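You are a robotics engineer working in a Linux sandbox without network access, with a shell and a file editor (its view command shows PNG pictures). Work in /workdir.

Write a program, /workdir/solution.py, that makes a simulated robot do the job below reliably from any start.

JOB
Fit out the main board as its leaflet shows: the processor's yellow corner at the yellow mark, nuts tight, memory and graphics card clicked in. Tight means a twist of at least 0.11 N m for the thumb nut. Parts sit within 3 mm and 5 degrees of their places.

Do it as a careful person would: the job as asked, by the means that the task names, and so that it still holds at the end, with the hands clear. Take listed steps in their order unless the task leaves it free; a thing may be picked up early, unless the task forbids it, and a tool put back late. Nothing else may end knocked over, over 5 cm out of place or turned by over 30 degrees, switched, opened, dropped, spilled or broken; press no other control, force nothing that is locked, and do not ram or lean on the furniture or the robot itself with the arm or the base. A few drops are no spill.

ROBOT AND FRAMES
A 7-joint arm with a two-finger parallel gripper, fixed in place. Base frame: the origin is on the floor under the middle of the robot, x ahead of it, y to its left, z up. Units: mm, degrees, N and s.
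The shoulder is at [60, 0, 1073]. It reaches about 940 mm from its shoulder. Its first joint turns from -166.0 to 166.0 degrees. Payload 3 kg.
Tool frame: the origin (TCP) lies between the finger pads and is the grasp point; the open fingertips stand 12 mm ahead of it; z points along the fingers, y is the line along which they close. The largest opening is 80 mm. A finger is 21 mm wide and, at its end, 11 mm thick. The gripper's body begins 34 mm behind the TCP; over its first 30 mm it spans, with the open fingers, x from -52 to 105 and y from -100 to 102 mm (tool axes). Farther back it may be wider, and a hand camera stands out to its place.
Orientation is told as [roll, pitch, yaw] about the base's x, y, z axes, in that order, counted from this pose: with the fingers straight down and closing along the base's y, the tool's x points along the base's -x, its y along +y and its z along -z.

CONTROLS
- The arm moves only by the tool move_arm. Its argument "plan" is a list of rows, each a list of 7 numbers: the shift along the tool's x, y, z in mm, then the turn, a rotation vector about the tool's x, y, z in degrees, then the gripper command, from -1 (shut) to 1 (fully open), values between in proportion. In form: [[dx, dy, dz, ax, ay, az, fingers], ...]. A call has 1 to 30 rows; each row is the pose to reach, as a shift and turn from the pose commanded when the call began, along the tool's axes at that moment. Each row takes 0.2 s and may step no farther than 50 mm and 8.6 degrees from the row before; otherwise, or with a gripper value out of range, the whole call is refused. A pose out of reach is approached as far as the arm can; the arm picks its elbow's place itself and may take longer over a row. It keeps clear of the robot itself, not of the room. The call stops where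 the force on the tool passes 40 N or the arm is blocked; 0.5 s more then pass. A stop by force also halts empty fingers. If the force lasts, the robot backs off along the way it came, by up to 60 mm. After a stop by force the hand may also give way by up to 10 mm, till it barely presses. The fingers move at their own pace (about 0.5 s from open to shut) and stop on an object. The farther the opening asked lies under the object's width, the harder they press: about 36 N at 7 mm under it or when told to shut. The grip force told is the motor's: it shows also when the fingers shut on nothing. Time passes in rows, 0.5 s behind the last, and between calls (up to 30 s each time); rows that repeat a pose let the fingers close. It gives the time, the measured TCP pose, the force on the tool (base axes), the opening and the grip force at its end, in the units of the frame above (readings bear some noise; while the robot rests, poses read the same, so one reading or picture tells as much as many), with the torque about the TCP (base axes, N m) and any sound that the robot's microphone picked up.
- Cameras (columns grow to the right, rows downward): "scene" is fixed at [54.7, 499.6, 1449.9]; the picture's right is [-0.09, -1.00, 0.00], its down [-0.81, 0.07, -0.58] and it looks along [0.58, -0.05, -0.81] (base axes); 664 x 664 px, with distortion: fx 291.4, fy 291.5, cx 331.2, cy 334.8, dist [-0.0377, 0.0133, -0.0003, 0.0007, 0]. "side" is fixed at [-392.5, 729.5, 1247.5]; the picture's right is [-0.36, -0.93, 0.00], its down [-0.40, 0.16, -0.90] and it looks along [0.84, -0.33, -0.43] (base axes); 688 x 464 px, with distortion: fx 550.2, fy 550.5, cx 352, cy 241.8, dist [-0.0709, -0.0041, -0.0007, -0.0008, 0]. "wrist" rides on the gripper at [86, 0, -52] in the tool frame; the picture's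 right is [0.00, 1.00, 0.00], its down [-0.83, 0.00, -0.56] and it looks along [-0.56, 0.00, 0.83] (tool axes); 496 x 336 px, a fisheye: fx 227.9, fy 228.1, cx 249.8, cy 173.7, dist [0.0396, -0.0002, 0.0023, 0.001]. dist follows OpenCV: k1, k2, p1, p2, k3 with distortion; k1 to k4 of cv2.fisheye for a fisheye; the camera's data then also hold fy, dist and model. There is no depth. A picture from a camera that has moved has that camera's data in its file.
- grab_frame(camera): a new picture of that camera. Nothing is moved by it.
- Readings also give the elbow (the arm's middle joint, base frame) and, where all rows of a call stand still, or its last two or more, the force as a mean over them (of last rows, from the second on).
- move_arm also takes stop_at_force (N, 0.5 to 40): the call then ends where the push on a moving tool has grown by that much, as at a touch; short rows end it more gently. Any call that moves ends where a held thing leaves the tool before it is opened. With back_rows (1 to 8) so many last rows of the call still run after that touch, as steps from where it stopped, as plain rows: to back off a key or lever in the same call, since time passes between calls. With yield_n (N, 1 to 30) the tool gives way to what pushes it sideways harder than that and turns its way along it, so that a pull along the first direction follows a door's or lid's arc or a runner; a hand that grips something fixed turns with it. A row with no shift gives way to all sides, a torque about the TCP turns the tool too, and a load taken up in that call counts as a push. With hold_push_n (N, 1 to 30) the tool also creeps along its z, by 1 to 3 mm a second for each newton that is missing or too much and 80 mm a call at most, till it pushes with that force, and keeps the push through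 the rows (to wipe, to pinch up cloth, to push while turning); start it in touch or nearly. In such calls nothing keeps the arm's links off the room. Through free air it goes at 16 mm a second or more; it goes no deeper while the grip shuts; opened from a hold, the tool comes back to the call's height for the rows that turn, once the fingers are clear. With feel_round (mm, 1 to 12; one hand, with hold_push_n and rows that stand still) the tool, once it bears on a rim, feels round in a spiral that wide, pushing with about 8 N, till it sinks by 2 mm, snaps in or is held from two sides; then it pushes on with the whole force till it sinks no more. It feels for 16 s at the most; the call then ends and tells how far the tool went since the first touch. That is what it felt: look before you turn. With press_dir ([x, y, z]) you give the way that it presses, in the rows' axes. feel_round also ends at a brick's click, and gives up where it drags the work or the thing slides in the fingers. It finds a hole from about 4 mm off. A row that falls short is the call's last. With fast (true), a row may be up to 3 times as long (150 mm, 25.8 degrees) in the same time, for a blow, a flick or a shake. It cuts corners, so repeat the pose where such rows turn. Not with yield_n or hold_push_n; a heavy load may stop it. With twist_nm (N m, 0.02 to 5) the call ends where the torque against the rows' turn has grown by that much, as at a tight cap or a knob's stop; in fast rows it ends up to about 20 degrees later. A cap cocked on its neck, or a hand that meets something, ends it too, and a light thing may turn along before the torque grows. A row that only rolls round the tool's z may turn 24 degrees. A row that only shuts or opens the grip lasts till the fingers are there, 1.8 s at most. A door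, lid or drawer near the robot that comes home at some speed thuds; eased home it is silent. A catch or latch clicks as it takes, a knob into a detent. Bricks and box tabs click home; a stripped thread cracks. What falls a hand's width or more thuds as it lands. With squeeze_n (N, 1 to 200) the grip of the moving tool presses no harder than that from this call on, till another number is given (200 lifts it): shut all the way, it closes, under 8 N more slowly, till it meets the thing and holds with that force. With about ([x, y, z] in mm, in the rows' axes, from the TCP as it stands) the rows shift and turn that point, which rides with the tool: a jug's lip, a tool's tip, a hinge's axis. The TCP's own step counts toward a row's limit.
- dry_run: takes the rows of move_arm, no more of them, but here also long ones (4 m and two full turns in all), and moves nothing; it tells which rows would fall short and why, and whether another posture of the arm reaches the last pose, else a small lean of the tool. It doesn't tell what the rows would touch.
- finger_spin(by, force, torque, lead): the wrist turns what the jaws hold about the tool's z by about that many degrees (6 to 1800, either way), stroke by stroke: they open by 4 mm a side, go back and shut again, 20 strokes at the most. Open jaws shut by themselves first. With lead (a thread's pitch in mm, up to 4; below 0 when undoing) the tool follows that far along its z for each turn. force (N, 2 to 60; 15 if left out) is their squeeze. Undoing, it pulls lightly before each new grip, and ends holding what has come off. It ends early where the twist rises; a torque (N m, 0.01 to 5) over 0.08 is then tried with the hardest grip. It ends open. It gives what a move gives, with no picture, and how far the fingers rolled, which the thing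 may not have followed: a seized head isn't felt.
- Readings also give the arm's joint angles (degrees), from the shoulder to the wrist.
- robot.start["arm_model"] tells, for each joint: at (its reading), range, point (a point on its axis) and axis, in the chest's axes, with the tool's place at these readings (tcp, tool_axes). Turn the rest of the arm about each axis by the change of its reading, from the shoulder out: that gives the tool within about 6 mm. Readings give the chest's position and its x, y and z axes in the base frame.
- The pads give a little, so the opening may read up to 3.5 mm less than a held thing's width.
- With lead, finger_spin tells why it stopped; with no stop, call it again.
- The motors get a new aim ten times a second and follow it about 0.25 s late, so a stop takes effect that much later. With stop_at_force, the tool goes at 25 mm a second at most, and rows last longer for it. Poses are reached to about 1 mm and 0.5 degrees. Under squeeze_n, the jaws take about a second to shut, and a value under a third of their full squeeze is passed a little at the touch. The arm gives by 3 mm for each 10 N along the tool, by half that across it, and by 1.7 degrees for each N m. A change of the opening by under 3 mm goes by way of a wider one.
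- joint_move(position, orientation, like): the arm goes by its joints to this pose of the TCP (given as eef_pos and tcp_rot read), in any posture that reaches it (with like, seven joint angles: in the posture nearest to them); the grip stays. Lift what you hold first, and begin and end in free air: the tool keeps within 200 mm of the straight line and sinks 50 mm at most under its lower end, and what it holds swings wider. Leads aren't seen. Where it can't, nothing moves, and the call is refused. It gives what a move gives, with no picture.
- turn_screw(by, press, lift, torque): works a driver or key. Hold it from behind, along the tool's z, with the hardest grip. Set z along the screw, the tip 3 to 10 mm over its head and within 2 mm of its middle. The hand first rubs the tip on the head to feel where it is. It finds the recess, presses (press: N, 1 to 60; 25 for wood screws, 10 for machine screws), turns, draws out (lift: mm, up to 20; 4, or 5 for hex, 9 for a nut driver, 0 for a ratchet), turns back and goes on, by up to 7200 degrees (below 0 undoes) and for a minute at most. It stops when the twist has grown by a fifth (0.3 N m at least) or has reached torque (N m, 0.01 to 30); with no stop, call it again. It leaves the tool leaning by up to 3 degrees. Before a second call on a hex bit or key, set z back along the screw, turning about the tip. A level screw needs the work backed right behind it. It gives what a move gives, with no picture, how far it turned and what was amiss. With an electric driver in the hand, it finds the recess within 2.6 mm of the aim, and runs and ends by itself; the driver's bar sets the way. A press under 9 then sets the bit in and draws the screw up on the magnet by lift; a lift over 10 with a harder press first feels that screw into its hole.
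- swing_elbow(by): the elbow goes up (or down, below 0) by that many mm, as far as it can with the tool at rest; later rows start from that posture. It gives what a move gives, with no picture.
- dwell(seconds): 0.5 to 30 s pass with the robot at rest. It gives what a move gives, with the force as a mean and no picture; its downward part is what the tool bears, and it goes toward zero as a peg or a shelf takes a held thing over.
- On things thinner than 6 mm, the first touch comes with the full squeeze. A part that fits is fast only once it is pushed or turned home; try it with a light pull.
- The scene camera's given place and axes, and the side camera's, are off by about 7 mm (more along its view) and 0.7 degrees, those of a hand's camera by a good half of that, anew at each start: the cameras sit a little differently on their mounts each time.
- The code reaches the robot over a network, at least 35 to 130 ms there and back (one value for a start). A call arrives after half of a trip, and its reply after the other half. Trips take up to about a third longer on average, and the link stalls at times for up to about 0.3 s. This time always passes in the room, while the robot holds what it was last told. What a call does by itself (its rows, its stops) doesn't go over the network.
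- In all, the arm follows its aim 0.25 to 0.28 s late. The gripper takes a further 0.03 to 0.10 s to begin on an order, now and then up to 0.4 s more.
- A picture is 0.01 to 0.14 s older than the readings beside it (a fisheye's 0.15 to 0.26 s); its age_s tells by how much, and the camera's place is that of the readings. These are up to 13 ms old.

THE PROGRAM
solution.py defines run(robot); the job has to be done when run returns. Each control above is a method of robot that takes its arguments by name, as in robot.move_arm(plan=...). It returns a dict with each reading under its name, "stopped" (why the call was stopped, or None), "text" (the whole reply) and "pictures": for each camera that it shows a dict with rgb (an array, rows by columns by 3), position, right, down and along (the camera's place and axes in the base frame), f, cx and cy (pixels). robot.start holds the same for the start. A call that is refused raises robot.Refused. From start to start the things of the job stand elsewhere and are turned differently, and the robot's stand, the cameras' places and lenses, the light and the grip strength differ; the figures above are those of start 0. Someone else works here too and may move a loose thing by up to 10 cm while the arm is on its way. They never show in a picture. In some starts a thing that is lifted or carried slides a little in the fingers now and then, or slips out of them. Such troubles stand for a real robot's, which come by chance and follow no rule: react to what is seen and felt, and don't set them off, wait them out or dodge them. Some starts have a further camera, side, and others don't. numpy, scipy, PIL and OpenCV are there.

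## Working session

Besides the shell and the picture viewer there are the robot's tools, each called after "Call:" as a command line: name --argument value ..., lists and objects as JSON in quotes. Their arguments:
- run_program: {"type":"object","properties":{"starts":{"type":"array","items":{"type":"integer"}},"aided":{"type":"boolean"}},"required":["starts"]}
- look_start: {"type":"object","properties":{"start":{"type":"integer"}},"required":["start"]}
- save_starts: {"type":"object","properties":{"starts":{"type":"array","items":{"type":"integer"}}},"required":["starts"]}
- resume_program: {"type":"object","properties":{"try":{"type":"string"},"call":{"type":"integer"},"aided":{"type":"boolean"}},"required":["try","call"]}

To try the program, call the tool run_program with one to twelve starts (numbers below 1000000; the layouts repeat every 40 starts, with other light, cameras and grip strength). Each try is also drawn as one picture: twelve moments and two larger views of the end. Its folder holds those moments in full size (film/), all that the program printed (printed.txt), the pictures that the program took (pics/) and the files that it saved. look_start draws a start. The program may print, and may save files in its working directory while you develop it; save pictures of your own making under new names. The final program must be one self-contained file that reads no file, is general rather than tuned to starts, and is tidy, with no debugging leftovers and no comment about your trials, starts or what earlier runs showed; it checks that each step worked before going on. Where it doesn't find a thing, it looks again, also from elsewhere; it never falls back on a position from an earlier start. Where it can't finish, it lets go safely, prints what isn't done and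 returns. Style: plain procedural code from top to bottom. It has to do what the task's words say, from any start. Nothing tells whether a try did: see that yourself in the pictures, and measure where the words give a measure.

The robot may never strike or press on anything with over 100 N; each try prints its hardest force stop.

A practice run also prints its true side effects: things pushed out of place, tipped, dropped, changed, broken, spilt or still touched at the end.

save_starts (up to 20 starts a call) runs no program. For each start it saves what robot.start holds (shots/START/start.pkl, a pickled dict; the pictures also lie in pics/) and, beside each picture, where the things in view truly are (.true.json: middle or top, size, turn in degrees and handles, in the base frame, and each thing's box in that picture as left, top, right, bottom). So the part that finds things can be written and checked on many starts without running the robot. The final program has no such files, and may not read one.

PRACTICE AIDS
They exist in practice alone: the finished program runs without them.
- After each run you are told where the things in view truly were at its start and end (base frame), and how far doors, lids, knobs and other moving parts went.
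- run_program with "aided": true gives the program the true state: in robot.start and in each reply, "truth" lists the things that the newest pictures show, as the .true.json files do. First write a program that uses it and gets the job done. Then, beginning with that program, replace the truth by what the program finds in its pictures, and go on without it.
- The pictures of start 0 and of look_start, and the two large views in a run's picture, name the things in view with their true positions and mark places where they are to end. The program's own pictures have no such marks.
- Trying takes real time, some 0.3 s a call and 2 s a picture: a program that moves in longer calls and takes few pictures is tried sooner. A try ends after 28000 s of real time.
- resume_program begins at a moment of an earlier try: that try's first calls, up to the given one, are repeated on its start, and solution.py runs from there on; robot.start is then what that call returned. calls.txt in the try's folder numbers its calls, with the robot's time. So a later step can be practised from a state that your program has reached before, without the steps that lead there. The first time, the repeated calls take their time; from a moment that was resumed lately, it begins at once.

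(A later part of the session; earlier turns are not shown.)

```bash
cd /workdir; cat src/10_geometry.py src/20_vision.py
```

```text
import cv2
import numpy as np
from scipy.spatial.transform import Rotation

UP = np.array([0.0, 0.0, 1.0])
DOWNWARD = np.diag([-1.0, 1.0, -1.0, 1.0])  # the tool with tcp_rot = [0, 0, 0]


# ---------------------------------------------------------------- frames (4 x 4 matrices, mm and degrees)

def frame(at=(0, 0, 0), turn=(0, 0, 0)):
    """A frame from a place and a rotation vector."""
    result = np.eye(4)
    result[:3, :3] = Rotation.from_rotvec(np.array(turn, float), degrees=True).as_matrix()
    result[:3, 3] = at
    return result


def shift(x=0.0, y=0.0, z=0.0):
    return frame((x, y, z))


def spin(x=0.0, y=0.0, z=0.0):
    return frame(turn=(x, y, z))


def inverse(pose):
    return np.linalg.inv(pose)


def carry(pose, points):
    """Points given in a frame, told in the frame's parent."""
    return np.asarray(points, float) @ pose[:3, :3].T + pose[:3, 3]


def turn_of(pose):
    return Rotation.from_matrix(pose[:3, :3]).as_rotvec(degrees=True)


def yaw_of(pose):
    return np.degrees(np.arctan2(-pose[0, 1], pose[1, 1]))


def tilt_of(pose):
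    return np.degrees(np.arccos(np.clip(pose[2, 2], -1, 1)))


def wrap(angle):
    return (angle + 180.0) % 360.0 - 180.0


def unit(vectors):
    vectors = np.asarray(vectors, float)
    return vectors / np.maximum(np.linalg.norm(vectors, axis=-1, keepdims=True), 1e-9)


def gap(first, second):
    """Distance and angle between two frames."""
    step = inverse(first) @ second
    return np.linalg.norm(step[:3, 3]), np.linalg.norm(turn_of(step))


# ---------------------------------------------------------------- pictures

GAMMA = 2.2


def make_view(picture, tool=None, width=80.0):
    """A picture with its lens and its frame; a wrist picture also keeps the tool's frame and the opening."""
    told = np.eye(4)
    told[:3, :3] = Rotation.from_matrix(np.array([picture[k] for k in ("right", "down", "along")]).T).as_matrix()
    told[:3, 3] = picture["position"]
    image = cv2.GaussianBlur(np.asarray(picture["rgb"], np.float32) ** GAMMA, (0, 0), 0.5) ** (1 / GAMMA)
    return {"image": image, "told": told, "tool": tool, "width": width,
            "focus": np.array([picture["f"], picture.get("fy", picture["f"])]),
            "middle": np.array([picture["cx"], picture["cy"]]),
            "dist": np.array(picture.get("dist", np.zeros(5)), float), "fisheye": picture.get("model") == "fisheye"}


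def by_hue(view):
    """The view by its yellowness alone; in it, brass looks the same in light and shade."""
    image = view["image"]
    yellow = image[..., :2].min(2)
    return dict(view, image=130 * np.dstack([yellow, yellow, image[..., 2]]) / (image.mean(2, keepdims=True) + 15))


def camera_of(view):
    return view["told"] if view["tool"] is None else view["tool"] @ state["mount"]


def to_pixels(view, local):
    """Pixels of points given in the camera's frame."""
    k = view["dist"]
    if view["fisheye"]:
        radius = np.maximum(np.hypot(local[..., 0], local[..., 1]), 1e-9)
        angle = np.arctan2(radius, local[..., 2])
        a2 = angle ** 2
        flat = local[..., :2] * (angle * (1 + a2 * (k[0] + a2 * (k[1] + a2 * (k[2] + a2 * k[3])))) / radius)[..., None]
    else:
        x, y = np.moveaxis(local[..., :2] / np.maximum(local[..., 2:], 1e-3), -1, 0)
        r2 = np.minimum(x * x + y * y, 4.0)
        gain = 1 + r2 * (k[0] + r2 * (k[1] + r2 * k[4]))
        flat = np.stack([x * gain + 2 * k[2] * x * y + k[3] * (r2 + 2 * x * x),
                         y * gain + 2 * k[3] * x * y + k[2] * (r2 + 2 * y * y)], -1)
    return flat * view["focus"] + view["middle"]


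def project(view, points):
    return to_pixels(view, carry(inverse(camera_of(view)), points))


def colours_at(view, pixels):
    flat = pixels.reshape(-1, 2).astype(np.float32)
    padded = np.resize(flat, (len(flat) // 1000 + 1, 1000, 2))
    colours = cv2.remap(view["image"], padded, None, cv2.INTER_LINEAR, borderMode=cv2.BORDER_REPLICATE)
    return colours.reshape(-1, 3)[:len(flat)].reshape(*pixels.shape[:-1], 3)


def hidden_by(eye, points, boxes):
    """Which points lie behind one of the boxes (low and high corners), seen from the eye."""
    rays = points - eye
    rays = np.where(np.abs(rays) < 1e-9, 1e-9, rays)
    hidden = np.zeros(points.shape[:-1], bool)
    for low, high in boxes:
        near, far = (np.array(low) - eye) / rays, (np.array(high) - eye) / rays
        enter, leave = np.minimum(near, far).max(-1), np.maximum(near, far).min(-1)
        hidden |= (enter < leave) & (enter < 1) & (leave > 0)
    return hidden


def finger_boxes(width, margin=0.0):
    """The fingers in the tool frame, at this opening."""
    boxes = []
    for inner, outer, top, tip in ((0, 12, -11, 12), (4, 20, -22, -8), (10, 27, -36, -18)):
        for side in (-1, 1):
            low, high = sorted((side * (width / 2 + inner), side * (width / 2 + outer)))
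            boxes.append((np.array([-10.5, low, top]) - margin, np.array([10.5, high, tip]) + margin))
    return boxes


def in_sight(view, points):
    """Which points fall inside the picture and are neither behind the hand nor behind the view's screens."""
    camera = camera_of(view)
    local = carry(inverse(camera), points)
    pixels = to_pixels(view, local)
    size = np.array(view["image"].shape[1::-1])
    seen = (local[..., 2] > 5) & (pixels > 3).all(-1) & (pixels < size - 4).all(-1)
    if view["tool"] is not None:
        to_tool = inverse(view["tool"])
        seen &= np.linalg.norm(pixels - view["middle"], axis=-1) < 0.49 * size[0]
        boxes = finger_boxes(view["width"], 1.5) + [((-26, -102, -105), (26, 102, -32))]
        seen &= ~hidden_by(carry(to_tool, camera[:3, 3]), carry(to_tool, points), boxes)
    for pose, boxes in view.get("screens", ()):
        seen &= ~hidden_by(carry(inverse(pose), camera[:3, 3]), carry(inverse(pose), points), boxes)
    return seen


# ---------------------------------------------------------------- outlines, and fitting them to pictures
# An outline is a table with a row for each edge point: its place, the edge's direction, the direction
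# into the face, the face's normal, and the mix of red, green and blue that is higher inside than outside.

def edge(start, end, normal, mix, step=2.0, margin=0.8):
    """A straight edge with its face on the left, seen against the normal."""
    start, end = np.array(start, float), np.array(end, float)
    length = np.linalg.norm(end - start)
    along = (end - start) / length
    count = max(1, round((length - 2 * margin) / step))
    places = start + np.outer(margin + (np.arange(count) + 0.5) / count * (length - 2 * margin), along)
    return np.c_[places, np.tile(np.r_[along, np.cross(normal, along), normal, mix], (count, 1))]


def chain(corners, z, mix, steps, margin=0.8):
    """Edges of a level face, from corner to corner counterclockwise."""
    return np.vstack([edge((*a, z), (*b, z), UP, mix, step, margin) for a, b, step in zip(corners, corners[1:], steps)])


def polygon(corners, z, mix, step=2.0):
    return chain([*corners, corners[0]], z, mix, [step] * len(corners))


def rectangle(x0, x1, y0, y1, z, mix, step=2.0):
    return polygon([(x0, y0), (x1, y0), (x1, y1), (x0, y1)], z, mix, step)


def disc(x, y, z, radius, mix, count=12):
    angle = np.arange(count) * 2 * np.pi / count
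    out = np.c_[np.cos(angle), np.sin(angle), np.zeros(count)]
    return np.c_[out * radius + (x, y, z), np.cross(UP, out), -out, np.tile(np.r_[UP, mix], (count, 1))]


def box_contour(eye, low, high, mix, step=3.0):
    """The edges that bound a box as the eye sees it."""
    low, high = np.array(low, float), np.array(high, float)
    middle, half, axes = (low + high) / 2, (high - low) / 2, np.eye(3)
    rows = []
    for normal in (*axes, *-axes):
        for side in (*axes, *-axes):
            if normal @ side == 0 and (eye - middle) @ normal > half @ abs(normal) \
                    and (eye - middle) @ side <= half @ abs(side):
                along = np.cross(normal, side)
                part = edge(middle + half * (normal + side - along), middle + half * (normal + side + along),
                            normal, mix, step)
                sight = unit(eye - part[:, :3])
                part[:, 6:9], part[:, 9:12] = unit(np.cross(sight, along)), sight
                rows.append(part)
    return np.vstack(rows)


def drum_contour(eye, radius, bottom, top, mix, count=16):
    """The edges that bound an upright cylinder as the eye sees it."""
    rims = [disc(0, 0, z, radius, mix, count) for z in (bottom, top)]
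    facing = ((rims[0][:, :2] - eye[:2]) * rims[0][:, 6:8]).sum(1) > 0
    rows = [rims[0][facing != (eye[2] < bottom)], rims[1][facing != (eye[2] > top)]]
    if not facing.any():
        rows = [rims[int(eye[2] > top)]]
    else:
        swing = np.degrees(np.arccos(min(radius / np.hypot(*eye[:2]), 1)))
        for side in (-1, 1):
            out = carry(spin(z=side * swing), unit(eye * (1, 1, 0)))
            rows.append(edge(radius * out + bottom * UP, radius * out + top * UP, np.cross(out, UP), mix))
            rows[-1][:, 6:9] = -out
    rows = np.vstack(rows)
    rows[:, 9:12] = unit(eye - rows[:, :3])
    inward = unit(np.cross(rows[:, 9:12], rows[:, 3:6]))
    rows[:, 6:9] = inward * np.sign((inward * ((bottom + top) / 2 * UP - rows[:, :3])).sum(1, keepdims=True))
    return rows


def behind_drum(eye, points, radius, bottom, top):
    """Which points have an upright cylinder on their line of sight, before or behind them."""
    line = points[:, None] + np.linspace(-40, 40, 161)[:, None] * unit(eye - points)[:, None]
    return ((np.hypot(line[..., 0], line[..., 1]) < radius) & (line[..., 2] > bottom) & (line[..., 2] < top)).any(1)


def placed(pose, outline):
    """An outline moved by a frame."""
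    turned = (outline[:, 3:12].reshape(-1, 3, 3) @ pose[:3, :3].T).reshape(-1, 9)
    return np.c_[carry(pose, outline[:, :3]), turned, outline[:, 12:]]


def half_light(view, pixels, along, across):
    """Edge pixels moved across their edges to where the light is half the one side's and half the other's."""
    for _ in range(2):
        line = pixels[:, None] + np.linspace(-2.2, 2.2, 9)[:, None] * across[:, None]
        light = sum(colours_at(view, line + k * along[:, None]) ** GAMMA for k in (-0.7, 0.7))
        light -= light[:, :1]
        blend = np.clip((light * light[:, -1:]).sum(2) / ((light[:, -1:] ** 2).sum(2) + 1), 0, 1)
        pixels = pixels + np.clip(2.2 - 0.55 * (blend.sum(1, keepdims=True) - 0.5), -0.8, 0.8) * across
    return pixels


def match_edges(view, outline, pose, reach):
    """For each edge point in sight: the nearest fitting edge in the picture, within reach pixels."""
    eye = carry(inverse(pose), camera_of(view)[:3, 3])
    rows = outline(eye) if callable(outline) else outline
    rows = rows[(unit(eye - rows[:, :3]) * rows[:, 9:12]).sum(1) > 0.12]
    rows = rows[in_sight(view, carry(pose, rows[:, :3]))]
    pixels, ahead, inside = (project(view, carry(pose, rows[:, :3] + d))
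                             for d in (0, 0.2 * rows[:, 3:6], 0.2 * rows[:, 6:9]))
    along = unit(ahead - pixels)
    across = along[:, ::-1] * (1, -1)
    across *= np.sign((across * (inside - pixels)).sum(1, keepdims=True))
    steps = np.arange(-reach - 1, reach + 1.01, 0.5)
    line = pixels[:, None] + steps[:, None] * across[:, None]
    colours = sum(colours_at(view, line + k * along[:, None]) for k in (-0.7, 0.7)) / 2
    level = (colours * rows[:, None, 12:15]).sum(2)
    rise = level[:, 3:] - level[:, :-3]
    steps = (steps[3:] + steps[:-3]) / 2
    left, peak, right = rise[:, :-2], rise[:, 1:-1], rise[:, 2:]
    merit = np.where((peak >= left) & (peak > right), peak, 0) * np.exp(-0.5 * (steps[1:-1] / reach) ** 2)
    best = np.arange(len(rows)), merit.argmax(1)
    left, peak, right = left[best], peak[best], right[best]
    offset = steps[1:-1][best[1]] + 0.25 * (right - left) / np.maximum(2 * peak - left - right, 1e-3)
    weight = np.clip((peak / (colours.mean((1, 2)) + 30) - 0.025) / 0.08, 0, 1) * (merit[best] > 0)
    goal = half_light(view.get("plain", view), pixels + np.clip(offset, -reach, reach)[:, None] * across, along, across)
    return {"rows": rows, "across": across, "goal": goal, "weight": weight}


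def misses(views, matches, pose, mount):
    """How many pixels each edge point lies off its match."""
    return np.concatenate([
        ((to_pixels(view, carry(inverse(view["tool"] @ mount) @ pose, match["rows"][:, :3])) - match["goal"])
         * match["across"]).sum(1) for view, match in zip(views, matches)])


def fit(outline, guess, views, slack, reaches=(6, 4, 3, 2, 2), mount_slack=(0,) * 6, axes=None):
    """Moves the outline from the guess till it lies on the wrist pictures' edges.

    slack tells how far the guess may be off along and about the axes; mount_slack does so for the camera's
    mount, which is then corrected too. Returns the pose and the share of the edge points that were found.
    """
    pivot = shift(*guess[:3, 3]) if axes is None else axes
    spread = np.array([*slack, *mount_slack], float)
    free = np.flatnonzero(spread)
    values, mount = np.zeros(12), state["mount"]

    def frames(v):
        return pivot @ frame(v[:3], v[3:6]) @ inverse(pivot) @ guess, mount @ frame(v[6:9], v[9:])

    for reach in reaches:
        matches = [match_edges(view, outline, frames(values)[0], reach) for view in views]
        weight = np.concatenate([match["weight"] for match in matches])
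        if len(weight) < 6:
            return guess, 0.0
        miss = misses(views, matches, *frames(values))
        slope = np.array([misses(views, matches, *frames(values + 0.01 * np.eye(12)[i])) - miss
                          for i in free]).T / 0.01
        step, prior = np.zeros(len(free)), 1 / spread[free] ** 2
        for scale in reach * np.array([0.6, 0.4, 0.25, 0.2, 0.2]):
            trust = weight / (1 + ((miss + slope @ step) / scale) ** 2) ** 2
            step = -np.linalg.solve(slope.T @ (slope * trust[:, None]) + np.diag(prior),
                                    slope.T @ (trust * miss) + prior * values[free])
        values[free] += step
        pose, state["mount"] = frames(values)
    return pose, float(np.mean(weight * np.exp(-0.5 * ((miss + slope @ step) / 0.7) ** 2)))


def search(outline, middle, span, step, turns, view, probe, keep=5):
    """Of the turns on a level grid round a place: the poses at which the outline best parts inside from outside."""
    offsets = np.arange(-span, span + 0.01, step)
    places = np.array([(x, y, 0) for x in offsets for y in offsets]) + middle
    camera, merits, drawn_for = camera_of(view), [], np.zeros(3)
    for turn in turns:
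        eye = carry(inverse(turn), camera[:3, 3] - middle)
        if unit(eye) @ unit(drawn_for) < 0.985:
            rows, drawn_for = outline(eye) if callable(outline) else outline, eye
            rows = rows[np.linspace(0, len(rows) - 1, min(len(rows), 110)).astype(int)]
        probes = carry(turn, rows[:, :3] + probe * np.array([1, -1])[:, None, None] * rows[:, 6:9])
        local = (probes @ camera[:3, :3])[:, None] + carry(inverse(camera), places)[:, None]
        inside, outside = colours_at(view, to_pixels(view, local.astype(np.float32)))
        contrast = ((inside - outside) * rows[:, 12:15]).sum(2) / ((inside + outside).mean(2) / 2 + 30)
        merits.append(np.clip(contrast / 0.2, -0.5, 1).mean(1))
    chosen = []
    for index in np.argsort(-np.concatenate(merits))[:300]:
        pose = shift(*places[index % len(places)]) @ turns[index // len(places)]
        if len(chosen) < keep and all(np.greater(gap(pose, other), (2.5 * probe, 12)).any() for other in chosen):
            chosen.append(pose)
    return chosen


def yawed(yaws, pose=np.eye(4)):
    return [spin(z=yaw) @ pose for yaw in yaws]


def best_fit(outline, guesses, views, slack, **options):
    return max((fit(outline, guess, views, slack, **options) for guess in guesses), key=lambda found: found[1])


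def plan_picture(view, middle, span, step):
    """The level plane round a place as the view shows it: the grid's points and their colours, black if unseen."""
    offsets = np.arange(-span, span + 0.01, step)
    points = np.stack([*np.meshgrid(offsets, offsets, indexing="ij"), np.zeros((len(offsets),) * 2)], -1) + middle
    return points, colours_at(view, project(view, points)) * in_sight(view, points)[..., None]


def tint(colours, mix):
    """How strongly the colours hold a mix, whatever their brightness."""
    return colours @ np.array(mix, np.float32) / (colours.mean(-1) + 15)


def patches(view, middle, span, mix, least, size, count=3):
    """Middles of the patches, about size mm wide, whose tint passes the least; the plainest first."""
    step = max(size / 12, span / 200)
    points, colours = plan_picture(view, middle, span, step)
    mask = np.clip((tint(colours, mix) - least) / 0.1 + 0.5, 0, 1).astype(np.float32)
    inner, outer = (cv2.GaussianBlur(mask, (0, 0), k * size / step, borderType=cv2.BORDER_CONSTANT) for k in (0.33, 0.8))
    fill, found = inner - 0.8 * outer, []
    while len(found) < count and fill.max() > 0.08:
        found.append(points[np.unravel_index(fill.argmax(), fill.shape)])
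        fill[np.linalg.norm(points - found[-1], axis=-1) < size] = 0
    return found
```

```bash
cd /workdir; cat src/30_models.py src/35_room.py src/40_motion.py
```

```text
# ---------------------------------------------------------------- the things' shapes (mm)

BRIGHT, DARK = (0.4, 0.3, 0.3), (-0.4, -0.3, -0.3)
NOT_GREEN, GREEN = (1, 0, 0), (-0.7, 1, -0.3)
YELLOW, RED, BLUE, PINK = (0.6, 0.4, -1), (1, -0.7, -0.3), (-1, 0.3, 0.7), (0.9, -1.5, 0.6)
GOLD, BRASS, SILVER = (0.35, 0.2, -1), (0.08, 0.92, -1), (-0.2, 0.4, 0.8)

TABLE_Z = 740.0


def block_of(x, y, half_x, half_y, bottom, top):
    """A box as its low and high corners."""
    return np.array([x - half_x, y - half_y, bottom], float), np.array([x + half_x, y + half_y, top], float)


# Main board: origin in the middle of its green face, x toward the port block, y toward the graphics slot.
BOARD_Z = TABLE_Z + 27.4
STUDS = [(-39, -63), (39, 15), (39, -63), (-39, 15)]
SLOTS_X = (-69, 69)
RED_LATCHES = [(x, -92.4, 11) for x in SLOTS_X]


def board_outline():
    guide = np.vstack([edge((23.55, 12, 5.9), (23.55, 23.55, 5.9), UP, NOT_GREEN),
                       edge((23.55, 23.55, 5.9), (12, 23.55, 5.9), UP, NOT_GREEN),
                       edge((20.3, 20.3, 5.9), (20.3, 12, 5.9), UP, BRIGHT),
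                       edge((12, 20.3, 5.9), (20.3, 20.3, 5.9), UP, BRIGHT)])
    return np.vstack([
        polygon([(-35.1, -49.5), (-25.3, -58.9), (-25.3, -49.5)], 0.2, YELLOW),
        disc(0, 36, 3.9, 9.6, NOT_GREEN, 24),
        rectangle(-36.9, 60.9, 61.4, 70.5, 10.45, NOT_GREEN, 4),
        rectangle(-50, 50, -89.35, -86.75, 10.8, BRIGHT, 8),
        *[placed(shift(0, -24) @ spin(z=yaw), guide) for yaw in (0, 90, 180, 270)],
        *[disc(x, -80.9, 5.45, 2.5, BRIGHT, 6) for x in range(-27, 28, 9)],
        *[disc(x, y, 10.75, 5.3, NOT_GREEN) for x, y in STUDS],
        *[disc(x, y, 1.75, 2.3, YELLOW, 6) for x in (-96, 96) for y in (-96, 96)],
        *[rectangle(x - 4.3, x + 4.3, -96.85, -87.95, 13.1, RED) for x in SLOTS_X],
        *[rectangle(x - 4.3, x + 4.3, 39.9, 48.85, 13.1, NOT_GREEN) for x in SLOTS_X]])


BOARD = board_outline()
BOARD_BOXES = [block_of(0, 0, 112.5, 112.5, -27, -0.5), block_of(95.5, -29, 8.5, 59, 0, 19.5),
               block_of(-94.5, -42.5, 5.5, 26.5, 0, 12), block_of(0, -92.5, 50, 5.5, 0, 10),
               block_of(10, 91, 60, 5.5, 0, 11.7), block_of(12, 66, 48, 4, 0, 9.5),
               *[block_of(x, -24, 4, 72, 0, 8) for x in SLOTS_X], *[block_of(x, y, 4, 4, 0, 11) for x, y in STUDS]]

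# Parts holder: origin in the middle of its pink face, y away from the robot.
HOLDER_Z = TABLE_Z + 9
HOLDER = np.vstack([placed(spin(z=yaw), edge((15 - half, -other, 0), (half - 15, -other, 0), UP, PINK, 6))
                    for yaw, half, other in ((0, 122.4, 160), (90, 160, 122.4), (180, 122.4, 160), (270, 160, 122.4))])
PEDESTAL = (59.3, -120.3)
HOLDER_BOXES = [block_of(0, 0, 122.5, 160, -9, 0), block_of(*PEDESTAL, 15, 15, 0, 9), block_of(45, 0, 20, 20, 0, 6),
                *[block_of(x, -128, 2, 2, 0, 8) for x in (7, -30, -67, -104)],
                *[block_of(x, y, 10.5, 8.5, 0, 15) for x in (-97.5, -47.5) for y in (-51, 39)],
                *[block_of(x, y, 10, 4, 0, 30) for x in (-52, 50) for y in (94, 141)]]


# The parts have their origins in their middles, and their axes as they lie on the board.

def processor_outline(eye):
    return np.vstack([polygon([(-18.2, -18.2), (-3.3, -18.2), (-18.2, -3.3)], 2.6, YELLOW, 1.5),
                      rectangle(-19.3, 19.3, -19.3, 19.3, 2.0, SILVER, 3)])


def cooler_outline(eye):
    arm = np.vstack([disc(55.2, 0, -6.55, 2.65, DARK, 8), np.roll(disc(55.2, 0, -6.55, 7.45, SILVER, 14), 3, 0)[:7],
                     edge((38, -7.45, -6.55), (55, -7.45, -6.55), UP, SILVER, 3),
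                     edge((55, 7.45, -6.55), (38, 7.45, -6.55), UP, SILVER, 3)])
    arms = np.vstack([placed(spin(z=yaw), arm) for yaw in (45, 135, 225, 315)])
    side = np.vstack([edge((22.05, -16, 9.5), (22.05, 16, 9.5), UP, BLUE, 4), disc(17.5, 17.5, 9.9, 1.7, NOT_GREEN, 6)])
    return np.vstack([arms[~hidden_by(eye, arms[:, :3], [block_of(0, 0, 25, 25, -6, 9)])],
                      *[placed(spin(z=yaw), side) for yaw in (0, 90, 180, 270)],
                      *[disc(x, 0, 12.3, 8.15, NOT_GREEN, 20) for x in (-10.5, 10.5)],
                      *[disc(x, 0, 12.3, 2.65, DARK, 8) for x in (-10.5, 10.5)]])


def nut_outline(eye):
    head, neck = drum_contour(eye, 7.9, 1.1, 13, GOLD, 24), drum_contour(eye, 5.05, -12.8, 1.1, GOLD)
    return np.vstack([head[~behind_drum(eye, head[:, :3], 5.5, -13, -1)],
                      neck[~behind_drum(eye, neck[:, :3], 8.5, 0.5, 13)]])


def stick_face(side):
    """A frame in a memory stick: x along it, y toward its top, z out of the face on that side."""
    return spin(y=90 * side) @ spin(z=90 * side)


def memory_outline(eye):
    side = 1 if eye[0] > 0 else -1
    cap = box_contour(eye, (-3.48, -61.1, 15.2), (3.48, -42.1, 20.5), RED, 1.2)
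    cap[cap[:, 2] < 15.3, 0] = 3.48 * side
    if abs(unit(eye)[0]) < 0.62:
        return np.vstack([cap, chain([(3.47, -42), (3.47, 61.1), (-3.47, 61.1), (-3.47, -42)], 20.5, SILVER, (4, 1, 4))])
    bar = box_contour(eye, (-3.48, -42, 15.2), (3.48, 61.1, 20.5), SILVER, 6)
    face = np.vstack([chain([(-61.2, 9), (-61.2, -13.6), (61.2, -13.6), (61.2, 9)], 3.4, BRIGHT, (4, 7, 4)),
                      chain([(-66.2, -16.5), (-66.2, -20.1), (66.2, -20.1), (66.2, -16.5)], 0.65, GOLD, (2, 7, 2))])
    return np.vstack([cap[::2], bar[bar[:, 2] > 17], placed(stick_face(side), face)])


def card_outline(eye):
    stripes = [polygon([(x, -30), (x + 5.5, -30), (x + 25.55, 33.1), (x + 20.05, 33.1)], 0, BLUE, 7)
               for x in (-71.3, -61.35, -51.4)]
    plate = np.vstack([*stripes, rectangle(-84.15, 79.9, -43, 45.95, 0, BRIGHT, 10)])
    rows = [placed(shift(y=-18.4) @ spin(x=90), plate)]
    for x, top, left, right in ((-66.3, 5.1, -5.2, 1.7), (-59.6, 5.1, 1.7, -2), (-47.1, 5.7, 2.8, -3.5),
                                (-37.85, 5.7, 3.1, -4.5), (-18.6, 5.7, 3.1, 2.5)):  # the stems of the maker's name
        rows += [chain([(x + 1.1, right), (x + 1.1, top), (x - 1.1, top), (x - 1.1, left)], 50.05, BRIGHT, (2, 2, 2), 0.4),
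                 chain([(x - 1.1, -5.2), (x + 1.1, -5.2)], 50.05, BRIGHT, (2,))]
    rim = chain([(80, 15.35), (-84.1, 15.35), (-84.1, -15.35), (80, -15.35)], 46.8, DARK, (6.5, 4, 6.5))
    rim[:, 9:12] = unit(eye - rim[:, :3])
    rim[:, 6:9] = unit(np.cross(rim[:, 9:12], rim[:, 3:6]))
    rim[:, :3] -= 3 * rim[:, 6:9]  # the cover's edges are rounded
    rows.append(rim[rim[:, 8] < 0.05])
    if eye[0] > 75:  # the bracket's top
        rows.append(chain([(84.7, 18.2), (83.25, 18.2), (83.25, -18.2), (84.7, -18.2)], 56.7, BRIGHT, (2, 2.5, 2), 0.4))
    if eye[0] > 88:  # its ports
        rows += [placed(shift(84.55) @ spin(y=90), rectangle(z, z + 16, -12.55, -6.3, 0, DARK, 4)) for z in (-32.5, -7.9)]
    return np.vstack(rows)


def tipped(angle, height, yaw_step):
    return [(frame(turn=angle * np.array(axis)), height, yaw_step) for axis in ((1, 0, 0), (-1, 0, 0), (0, 1, 0), (0, -1, 0))]


# For each part: its outline and boxes; the coloured spot that gives it away (place, mix, least tint, size);
# the ways it rests (turn, height of its middle, step between the yaws tried) and how far such a pose may be off;
# the ways it may lie after a fall; and the places that the holder has for it.
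PARTS = {
    "processor": {
        "outline": processor_outline, "boxes": [block_of(0, 0, 20, 20, -2, 2)],
        "spot": ((-13.2, -13.2, 2.6), GOLD, 0.14, 10), "rests": [(spin(), 7, 6)], "slack": (5, 5, 5, 1, 1, 5),
        "falls": [(spin(), 16, 6), *tipped(18, 9, 6)], "homes": [(*PEDESTAL, 11)]},
    "water block": {
        "outline": cooler_outline,
        "boxes": [block_of(0, 0, 25, 25, -12, 10),
                  *[block_of(x * k, y * k, 7, 7, -9, -7) for x in (-1, 1) for y in (-1, 1) for k in (30, 39)]],
        "spot": ((0, 0, 10), BLUE, 0.12, 44), "rests": [(spin(), 16, 6)], "slack": (6, 6, 6, 6, 6, 6),
        "falls": [(spin(), 30, 6), *tipped(18, 24, 6)], "homes": [(45, 0, 18)]},
    "thumb nut": {
        "outline": nut_outline, "boxes": [block_of(0, 0, 7, 7, 1, 13), block_of(0, 0, 4.5, 4.5, -13, 1)],
        "spot": ((0, 0, 3), BRASS, 0.42, 20),
        "rests": [(spin(), 13, 360), (spin(x=180), 13, 360), (spin(x=90), 8, 20)], "slack": (4, 4, 0.5, 0.5, 0.5, 10),
        "falls": [(spin(x=tilt), height, 20) for tilt, height in ((30, 14), (65, 12), (90, 16), (115, 11))], "homes": []},
    "memory stick": {
        "outline": memory_outline, "boxes": [block_of(0, 0, 3.3, 66.5, -20.5, 20.5)],
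        "spot": ((0, -51.7, 18), PINK, 0.62, 14), "rests": [(spin(), 20.5, 2)], "slack": (4, 4, 0.7, 0.3, 0.3, 4),
        "falls": [(spin(), 32, 3), *[(spin(x=pitch) @ spin(y=side * tilt), height, 3) for side in (-1, 1)
                                     for pitch, tilt, height in ((0, 90, 4), (0, 90, 19), (0, 60, 13), (0, 30, 20),
                                                                 (13, 85, 17), (-13, 85, 17))]],
        "homes": [(-47.5, -5, 20.5), (-97.5, -5, 20.5)]},
    "graphics card": {
        "outline": card_outline, "boxes": [block_of(-1, 0, 86, 18.5, -56, 50), block_of(84, 0, 1, 18.5, 50, 57)],
        "spot": ((-47, -18.5, 4), BLUE, 0.12, 34), "rests": [(spin(), 56, 4)], "slack": (8, 8, 2, 2, 1, 5),
        "falls": [(spin(), 66, 4)], "homes": [(3, 117.8, 56.4)]},
}
FALLEN_SLACK = (8, 8, 8, 12, 12, 8)

# The leaflet's steps: each part and its place on the board.
STEPS = [("processor", shift(0, -24, 5.4)),
         ("water block", shift(0, -24, 19.4)),
         *[("thumb nut", shift(x, y, 25.9)) for x, y in STUDS],
         *[("memory stick", shift(x, -24, 22.9)) for x in SLOTS_X],
         ("graphics card", shift(12, 80, 58.5))]


# ---------------------------------------------------------------- keeping clear of things

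def box_points(boxes, step):
    """Points that fill the boxes."""
    grids = [np.meshgrid(*[np.linspace(a, b, int(np.ceil((b - a) / step)) + 1) for a, b in zip(low, high)])
             for low, high in boxes]
    return np.vstack([np.stack(grid, -1).reshape(-1, 3) for grid in grids])


HAND_BOXES = [block_of(0, 0, 26, 102, -46, -34), block_of(0, 0, 32, 102, -110, -46), block_of(0, 0, 50, 50, -220, -110),
              block_of(70, 0, 44, 15, -90, -42), block_of(-41, 0, 11, 15, -90, -44)]
HAND_POINTS = box_points(HAND_BOXES, 14)


def hand_points(opening):
    """Points of the hand in the tool frame."""
    return np.vstack([HAND_POINTS, box_points(finger_boxes(opening), 6)])


def moving_points():
    """Points of the hand as it is now, and of what it holds."""
    held, points = state["held"], hand_points(state["width"])
    return np.vstack([points, carry(held["pose"], box_points(PARTS[held["kind"]]["boxes"], 10))]) if held else points


def fitted_things():
    return [(state["board"] @ place, PARTS[kind]["boxes"]) for kind, place in state["fitted"]]


def loose_things(parts):
    return [(part["pose"], PARTS[part["kind"]]["boxes"]) for part in parts]


def obstacles(but=None):
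    """The known things as frames with their boxes."""
    things = [(np.eye(4), [block_of(0, 0, 2000, 2000, TABLE_Z - 200, TABLE_Z)])]
    things += [(state[name], boxes) for name, boxes in (("board", BOARD_BOXES), ("holder", HOLDER_BOXES)) if name in state]
    return things + loose_things(part for part in state["loose"] if part is not but) + fitted_things()


def clearance(points, things):
    """The least distance from the points to the things, up to 30 mm."""
    least = 30.0
    for pose, boxes in things:
        local = carry(inverse(pose), points)
        low, high = np.min([box[0] for box in boxes], 0) - least, np.max([box[1] for box in boxes], 0) + least
        local = local[((local > low) & (local < high)).all(1)]
        for low, high in boxes if len(local) else ():
            beyond = np.maximum(low - local, local - high)
            least = min(least, (np.linalg.norm(np.maximum(beyond, 0), axis=1) + np.minimum(beyond.max(1), 0)).min())
    return least


def room_along(poses, points, things):
    return clearance(np.vstack([carry(pose, points) for pose in poses]), things)


def lies_on(name, half_x, half_y, place):
    return (np.abs(carry(inverse(state[name]), place)[:2]) < (half_x, half_y)).all()


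def on_holder(place):
    return lies_on("holder", 122.5, 160, place)


def on_board(place):
    return lies_on("board", 112.5, 112.5, place)


def ground_under(place):
    """The height of the face that a thing at this place would rest on."""
    if on_board(place):
        return BOARD_Z
    spot = carry(inverse(state["holder"]), place)[:2]
    tops = [high[2] for low, high in HOLDER_BOXES[:3] if (spot > low[:2]).all() and (spot < high[:2]).all()]
    return HOLDER_Z + max(tops) if tops else TABLE_Z


# ---------------------------------------------------------------- moving the arm

SHOULDER = np.array([60.0, 0.0, 1073.0])
STRETCH = 704.0  # farthest place of the wrist from the shoulder that is used
CLEAR_Z = 830.0  # low things that the job does not use end under this height
CARRY_Z = 803.0  # and those next to the holder under this

state = {}


class Trouble(Exception):
    """A step did not work."""


def note(reply):
    """Keeps a reply's readings."""
    pose = np.eye(4)
    pose[:3, :3] = Rotation.from_euler("xyz", reply["tcp_rot"], degrees=True).as_matrix() @ DOWNWARD[:3, :3]
    pose[:3, 3] = reply["eef_pos"]
    state.update(reply=reply, tool=pose, width=reply["width"])
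    if "snap" in str(reply.get("heard")) or "click" in str(reply.get("heard")):
        state["clicked"] = True
    return reply


def begin(robot):
    note(robot.start)
    told = make_view(robot.start["pictures"]["wrist"])["told"]
    state.update(robot=robot, aim=state["tool"], opening=state["width"], mount=inverse(state["tool"]) @ told,
                 loose=[], fitted=[], met=[], empty=[], held=None, placed=None, surveyed=False, clicked=False)
    state["holder drawn"] = np.eye(4)


def send(poses, **options):
    """One call of move_arm through these poses. Tells whether it ran to its end."""
    steps = [inverse(state["aim"]) @ pose for pose in poses]
    fingers = float(np.clip(state["opening"] / 40 - 1, -1, 1))
    plan = [[*map(float, step[:3, 3]), *map(float, turn_of(step)), fingers] for step in steps]
    reply = note(state["robot"].move_arm(plan=plan, **options))
    ended = reply["stopped"] is None and "out of reach" not in reply["text"]
    state["aim"] = poses[-1] if ended else state["tool"]
    return ended


def bearing(place):
    """The direction from the shoulder to a place."""
    return np.degrees(np.arctan2(place[1] - SHOULDER[1], place[0] - SHOULDER[0]))


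def wrist_roll(pose):
    """The last joint's angle at a pose, about; of the two ways round, the one nearer the joint's middle."""
    return wrap(bearing(pose[:3, 3]) - yaw_of(pose) + 45) - 45


def overreach(pose):
    """By how much a tool pose lies beyond the arm's stretch; below 0 within it."""
    flange = carry(pose, (0, 0, -207)) - SHOULDER
    along = flange @ pose[:3, 2]
    return np.hypot(along, np.linalg.norm(flange - along * pose[:3, 2]) - 88) - STRETCH


def path(start, goal, step):
    """Poses on the straight way between two poses, rolling the way that the wrist allows."""
    roll = wrap(yaw_of(goal) - yaw_of(start))
    expected = state["reply"]["joint angles"][6] + wrap(bearing(goal[:3, 3]) - bearing(start[:3, 3])) - roll
    if abs(roll) > 25:
        roll += 360 * round((expected - wrist_roll(goal)) / 360)
    lean = turn_of(inverse(spin(z=roll) @ start) @ goal)
    way = goal[:3, 3] - start[:3, 3]
    count = max(1, int(np.ceil(max(np.linalg.norm(way) / step, (abs(roll) + np.linalg.norm(lean)) / 8.3) - 0.01)))
    poses = []
    for share in np.arange(1, count + 1) / count:
        poses.append(spin(z=roll * share) @ start @ frame(turn=lean * share))
        poses[-1][:3, 3] = start[:3, 3] + way * share
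    return poses


def follow(poses, **options):
    """Takes the tool through the poses. Tells whether it got to the last."""
    rows = [row for before, pose in zip([state["aim"], *poses], poses) for row in path(before, pose, 48)]
    return all(send(rows[first:first + 24], **options) for first in range(0, len(rows), 24))


def move(goal, step=45.0, rest=0, **options):
    return follow(path(state["aim"], goal, step) + [goal] * rest, **options)


def go(goal, **options):
    """A move through free air."""
    if not move(goal, **options):
        raise Trouble("the arm was stopped on its way")


def raised(pose, height):
    return shift(z=height) @ pose


def at_height(pose, z):
    return raised(pose, z - pose[2, 3])


def within_reach(pose):
    """The pose, drawn level toward the shoulder as far as the arm's stretch asks."""
    while overreach(pose) > 0:
        pose = shift(*(2 * unit((SHOULDER - pose[:3, 3]) * (1, 1, 0)))) @ pose
    return pose


def too_low(pose, points):
    """By how much the hand, or what it carries between holder and board, is lower than is safe among unknown things."""
    floor = CLEAR_Z if state["surveyed"] else CLEAR_Z + 50
    lowest = carry(pose, points)[:, 2].min() + (CLEAR_Z - CARRY_Z if state["held"] else 0)
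    return floor - min(lowest, carry(pose, HAND_POINTS)[:, 2].min())


def travel(goal, rest=2):
    """Up, across above the things on the way, and down to the goal."""
    start, points, things = state["aim"], moving_points(), obstacles()
    for rise in range(0, 200, 10):
        ends = [raised(pose, max(too_low(pose, points) + rise, 0)) for pose in (start, goal)]
        across = [within_reach(pose) for pose in path(*ends, 28)[:-1]] + ends[1:]
        if room_along(across, points, things) > 14:
            break
    if not follow(path(start, ends[0], 30) + across + path(ends[1], goal, 30) + [goal] * rest):
        raise Trouble("the arm was stopped on its way")


def settle(goal, within=0.4):
    """Brings the tool exactly to a nearby pose: small strokes work the joints' friction off."""
    if gap(state["aim"], goal)[0] > 20 or gap(state["aim"], goal)[1] > 8:
        go(goal, step=20)
    for _ in range(5):
        if not send([raised(goal, 0.2 * (row % 2)) for row in range(7)]):
            raise Trouble("the arm was stopped on its way")
        error = state["tool"][:3, 3] - goal[:3, 3]
        turn_error = turn_of(inverse(goal) @ state["tool"])
        if np.linalg.norm(error * (1, 1, 0.6)) < within and np.linalg.norm(turn_error) < within:
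            return
        state["aim"] = shift(*(0.6 * error)) @ state["aim"] @ frame(turn=0.6 * turn_error)


def set_fingers(opening, squeeze=200):
    """Opens or shuts the fingers to so many mm."""
    state["opening"] = opening
    send([state["aim"]] * 2, squeeze_n=squeeze)


def snap():
    """A wrist picture; the tool must have come to rest."""
    picture = state["robot"].grab_frame(camera="wrist")["pictures"]["wrist"]
    return make_view(picture, state["tool"], state["width"])


def viewpoint(target, distance, yaw, dip):
    """The tool pose at which the camera looks at a target along a yaw, dip degrees below level."""
    camera_dip = np.degrees(np.arcsin(state["mount"][2, 2]))
    pose = spin(z=yaw) @ spin(y=dip - camera_dip) @ DOWNWARD
    pose[:3, 3] = np.array(target) - carry(pose @ state["mount"], (0, 0, distance))
    return pose


def look(target, distance, yaw, dip):
    """Goes to a viewpoint, no lower than is safe, and takes a picture."""
    pose, points, things = within_reach(viewpoint(target, distance, yaw, dip)), moving_points(), obstacles()
    while too_low(pose, points) > 0 or clearance(carry(pose, points), things) < 15:
        pose = within_reach(raised(pose, 5))
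    travel(pose)
    return snap()
```

```bash
cd /workdir; cat src/50_find.py
```

```text
# ---------------------------------------------------------------- finding the things

SURE = 0.63  # a part counts as clearly seen if this share of its outline shows


def rough_places(name, mix, least, size, z):
    """Where a large coloured thing may lie: where it was last seen, by the fixed camera, by sweeping the hand's."""
    if name in state:
        yield state[name][:3, 3]
    middle = np.array([SHOULDER[0] + 300, 0, z])
    scene = make_view(state["robot"].grab_frame(camera="scene")["pictures"]["scene"])
    near = [place for place in patches(scene, middle, 950, mix, least, size)
            if 250 < np.linalg.norm((place - SHOULDER)[:2]) < 950]
    yield from near[:2]
    for yaw in (45, 0, 90, -45):
        spot = carry(shift(*SHOULDER[:2]) @ spin(z=yaw), (620, 0, z))
        yield from patches(look(spot, 400, yaw, 75), spot, 350, mix, least, size, 1)


def board_in_sight(eye):
    """The board's outline, less what the fitted parts and the held one hide."""
    things = fitted_things()
    if state["held"]:
        things.append((state["tool"] @ state["held"]["pose"], PARTS[state["held"]["kind"]]["boxes"]))
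    rows = BOARD
    for pose, boxes in things:
        to_part = inverse(pose) @ state["board"]
        rows = rows[~hidden_by(carry(to_part, eye), carry(to_part, rows[:, :3]), boxes)]
    return rows


def spot_board(view, near):
    """The board's pose in one picture, and the share of its outline that shows there."""
    found = None, 0.0
    for place in patches(view, near, 230, GREEN, 0.15, 170, 1):
        for span, step in ((24, 4), (65, 5)):
            if found[1] < 0.5:
                guesses = search(BOARD, place, span, step, yawed(range(0, 360, 3)), view, 2.5)
                found = best_fit(board_in_sight, guesses, [view], (8, 8, 8, 0, 0, 5))
    return found


def find_board():
    """Finds the main board from above."""
    for place in rough_places("board", GREEN, 0.15, 170, BOARD_Z):
        for yaw in (0, 40):
            view = look(place, 290, bearing(place) + yaw, 80)
            pose, share = spot_board(view, place)
            if share > 0.4:
                return pose, view
    raise Trouble("the main board was not found")


def calibrate():
    """Finds the board and, by seeing it from all sides, the camera's true place on the hand."""
    told = state["mount"]
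    for _ in range(3):
        board, view = find_board()
        views = [view] + [look(board[:3, 3], distance, bearing(board[:3, 3]) + yaw, dip)
                          for yaw, distance, dip in ((-70, 200, 58), (0, 220, 40), (75, 200, 62), (150, 200, 72))]
        board, _ = fit(BOARD, board, views, (8, 8, 8, 0, 0, 2), (14, 11, 8, 6, 4, 3, 2, 2), (5, 5, 5, 1, 1, 1))
        debug("calibrated", P(board), state["mount"][:3, 3])
        if min(fit(BOARD, board, [view], (0.2, 0.2, 0.2, 0, 0, 0), (2,))[1] for view in views) > 0.45:
            state["board"] = board
            return
        state["mount"] = told
    raise Trouble("the camera could not be calibrated on the main board")


def see_board(view):
    """Brings the board's pose up to date from a picture. Tells whether it lay about where it was before."""
    board, share = fit(board_in_sight, state["board"], [view], (3, 3, 0.1, 0, 0, 1), (8, 5, 3, 2, 2))
    debug("board", D(inverse(state["board"]) @ board), round(share, 2))
    if share > 0.4:
        state["board"] = board
    return share > 0.4


def check_board():
    """Looks at the board from above, and searches for it if it has been moved."""
    place = state["board"][:3, 3]
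    if not see_board(look(place, 240, bearing(place), 70)):
        state["board"] = at_height(find_board()[0], place[2])
        place = state["board"][:3, 3]
        if not see_board(look(place, 220, bearing(place) + 60, 65)):
            raise Trouble("the main board was not found")


def find_holder():
    """Finds the parts holder from above; returns the picture."""
    for place in rough_places("holder", PINK, 0.2, 240, HOLDER_Z):
        for turn in (0, -50):
            view = look(place, 330, bearing(place) + turn, 75)
            for middle in patches(view, place, 250, PINK, 0.2, 240, 1):
                guesses = search(HOLDER, middle, 70, 5, yawed(bearing(middle) + np.arange(-150, -61, 2)), view, 4)
                guesses += [state["holder"]] if "holder" in state else []
                holder, share = best_fit(HOLDER, guesses, [view], (8, 8, 0.1, 0, 0, 4))
                debug("holder", P(holder), round(share, 2))
                if share > 0.35:
                    state["holder"] = holder
                    return view
    raise Trouble("the parts holder was not found")


def plainest(kind, views, place):
    """The views in the form that best shows a loose part at this place, with the fitted parts as screens."""
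    if kind == "thumb nut":  # against the dark board, only the plain light tells exactly where its edges are
        views = [dict(by_hue(view), plain=view) if on_board(place) else by_hue(view) for view in views]
    return [dict(view, screens=fitted_things()) for view in views]


def resting_guesses(kind, rests, view, patch):
    """Likely poses of a part that rests in one of these ways with its coloured spot on the line of sight to a patch."""
    spot, _, _, size = PARTS[kind]["spot"]
    eye = camera_of(view)[:3, 3]
    levels = [BOARD_Z, *(HOLDER_Z + high[2] for _, high in HOLDER_BOXES[1:3]), HOLDER_Z, TABLE_Z]
    guesses = []
    for turn, height, yaw_step in rests:
        rise = height + carry(turn, spot)[2]
        places = [eye + (patch - eye) * (z + rise - eye[2]) / (patch[2] - eye[2]) for z in levels]
        place = min(places, key=lambda place: abs(ground_under(place) + rise - place[2]))
        turns = yawed(range(0, 360, yaw_step), turn @ shift(*-np.array(spot)))
        guesses += search(PARTS[kind]["outline"], place, 0.4 * size, max(size / 10, 2), turns, view, 1.5,
                          1 if len(rests) > 1 else 2)
    return guesses


def loose_fit(kind, guess, views, slack):
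    """A loose part fitted to the views. Its share counts less if it has fallen, and where it would sink into things."""
    fallen = slack == FALLEN_SLACK
    pose, share = fit(PARTS[kind]["outline"], guess, views, slack, (9, 7, 5, 3, 2, 2) if fallen else (7, 5, 3, 2, 2))
    if any(other == kind and gap(state["board"] @ place, pose)[0] < 15 for other, place in state["fitted"]):
        share = 0.0
    if fallen:
        sunk = -clearance(carry(pose, box_points(PARTS[kind]["boxes"], 8)), obstacles()[:3] + fitted_things())
        share -= 0.05 + 0.015 * max(sunk - 2, 0)
    return {"kind": kind, "pose": pose, "share": share, "slack": slack}


def clearest(parts):
    return max(parts, key=lambda part: part["share"])


def sighting(kind, views, patch):
    """The part whose coloured spot shows at a patch of the last view: at rest as usual, or else fallen."""
    model, views = PARTS[kind], plainest(kind, views, patch)
    found = [loose_fit(kind, guess, views, model["slack"])
             for guess in resting_guesses(kind, model["rests"], views[-1], patch)]
    if clearest(found)["share"] < 0.72:
        for guess in resting_guesses(kind, model["falls"], views[-1], patch):
            found.append(loose_fit(kind, guess, views[-1:], FALLEN_SLACK))
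        if len(views) > 1:  # one view tells their distance poorly
            fallen = sorted((part for part in found if part["slack"] == FALLEN_SLACK), key=lambda part: -part["share"])
            found = [part for part in found if part["slack"] != FALLEN_SLACK]
            for part in fallen[:4]:
                sight = unit(part["pose"][:3, 3] - camera_of(views[-1])[:3, 3])
                found += [loose_fit(kind, shift(*(k * sight)) @ part["pose"], views, FALLEN_SLACK) for k in (-9, 0, 9)]
    return clearest(found)


def hints(kind, view, middle, span, count):
    """Places where a part's coloured spot may show: on the holder's places for it, then on patches of its colour."""
    spot, mix, least, size = PARTS[kind]["spot"]
    for home in PARTS[kind]["homes"]:
        place = carry(state["holder"] @ shift(*home), [spot])
        if np.linalg.norm(place - middle) < span and in_sight(view, place).all():
            yield place[0]
    yield from patches(plainest(kind, [view], middle)[0], middle, span, mix, least, size, count)


def remember(kind, view, patch):
    """Notes the loose part that shows at a patch, unless it is a fitted one, a known mistake or known better."""
    eye = camera_of(view)[:3, 3]
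    fitted = [carry(state["board"] @ place, PARTS[kind]["spot"][0]) for other, place in state["fitted"] if other == kind]
    mistaken = [place for other, place in state["empty"] if other == kind]
    if kind == "memory stick":
        mistaken += list(carry(state["board"], RED_LATCHES))
    if any(np.linalg.norm(np.cross(place - eye, unit(patch - eye))) < 10 for place in fitted + mistaken):
        return
    seen = sighting(kind, [view], patch)
    same = [part for part in state["loose"] if part["kind"] == kind and gap(part["pose"], seen["pose"])[0] < 14]
    if seen["share"] > 0.47 and not same:
        state["loose"].append(seen)
    elif same and seen["share"] > same[0]["share"]:
        same[0].update(seen)


def expect(kind, pose):
    """Notes a loose part where it has been left."""
    state["loose"].append({"kind": kind, "pose": pose, "share": 1.0, "slack": FALLEN_SLACK})


def forget(part):
    state["loose"] = [other for other in state["loose"] if other is not part]


def wanted(kind):
    """How many parts of a kind are still to be fitted."""
    return sum(other == kind for other, _ in STEPS) - sum(other == kind for other, _ in state["fitted"])


def missing(kind):
    """Tells whether fewer parts of a kind have been seen clearly than are still to be fitted."""
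    return sum(part["kind"] == kind and part["share"] > SURE for part in state["loose"]) < wanted(kind)


def survey(needed=PARTS, first=()):
    """Looks over the given places, the holder and its surroundings, till the needed kinds of parts are found."""
    state["loose"] = []
    view = find_holder()
    middle = carry(state["holder"], (0, 0, 20))
    spots = [(-90, -80, 40), (40, -60, -50), (-120, 40, -40), (150, 100, 30), (200, -120, 0), (-250, -100, 0),
             (0, 200, 0), (400, 0, 0)]
    spots = [(place, 0) for place in first] + [(carry(state["holder"], (x, y, 20)), turn) for x, y, turn in spots]
    for index, (place, turn) in enumerate(spots):
        for kind in filter(missing, PARTS):
            for patch in hints(kind, view, middle, 270, wanted(kind) + 3):
                remember(kind, view, patch)
                if not missing(kind):
                    break
        if index > 0 and not any(map(missing, needed)):
            break
        middle = place
        view = look(middle, 230, bearing(middle) + turn, 66)
    ranked = sorted(state["loose"], key=lambda part: -part["share"])
    debug("survey", *["\n   %s %s %.2f" % (p["kind"], P(p["pose"]), p["share"]) for p in ranked])
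    state["loose"] = [part for kind in PARTS for part in [p for p in ranked if p["kind"] == kind][:wanted(kind)]]
    state["surveyed"] = True


def loose_parts(kind):
    """The loose parts of a kind; they are searched for if none is known."""
    for _ in range(2):
        parts = [part for part in state["loose"] if part["kind"] == kind]
        if parts:
            return parts
        survey([kind])
    raise Trouble(f"no {kind} was found")
```

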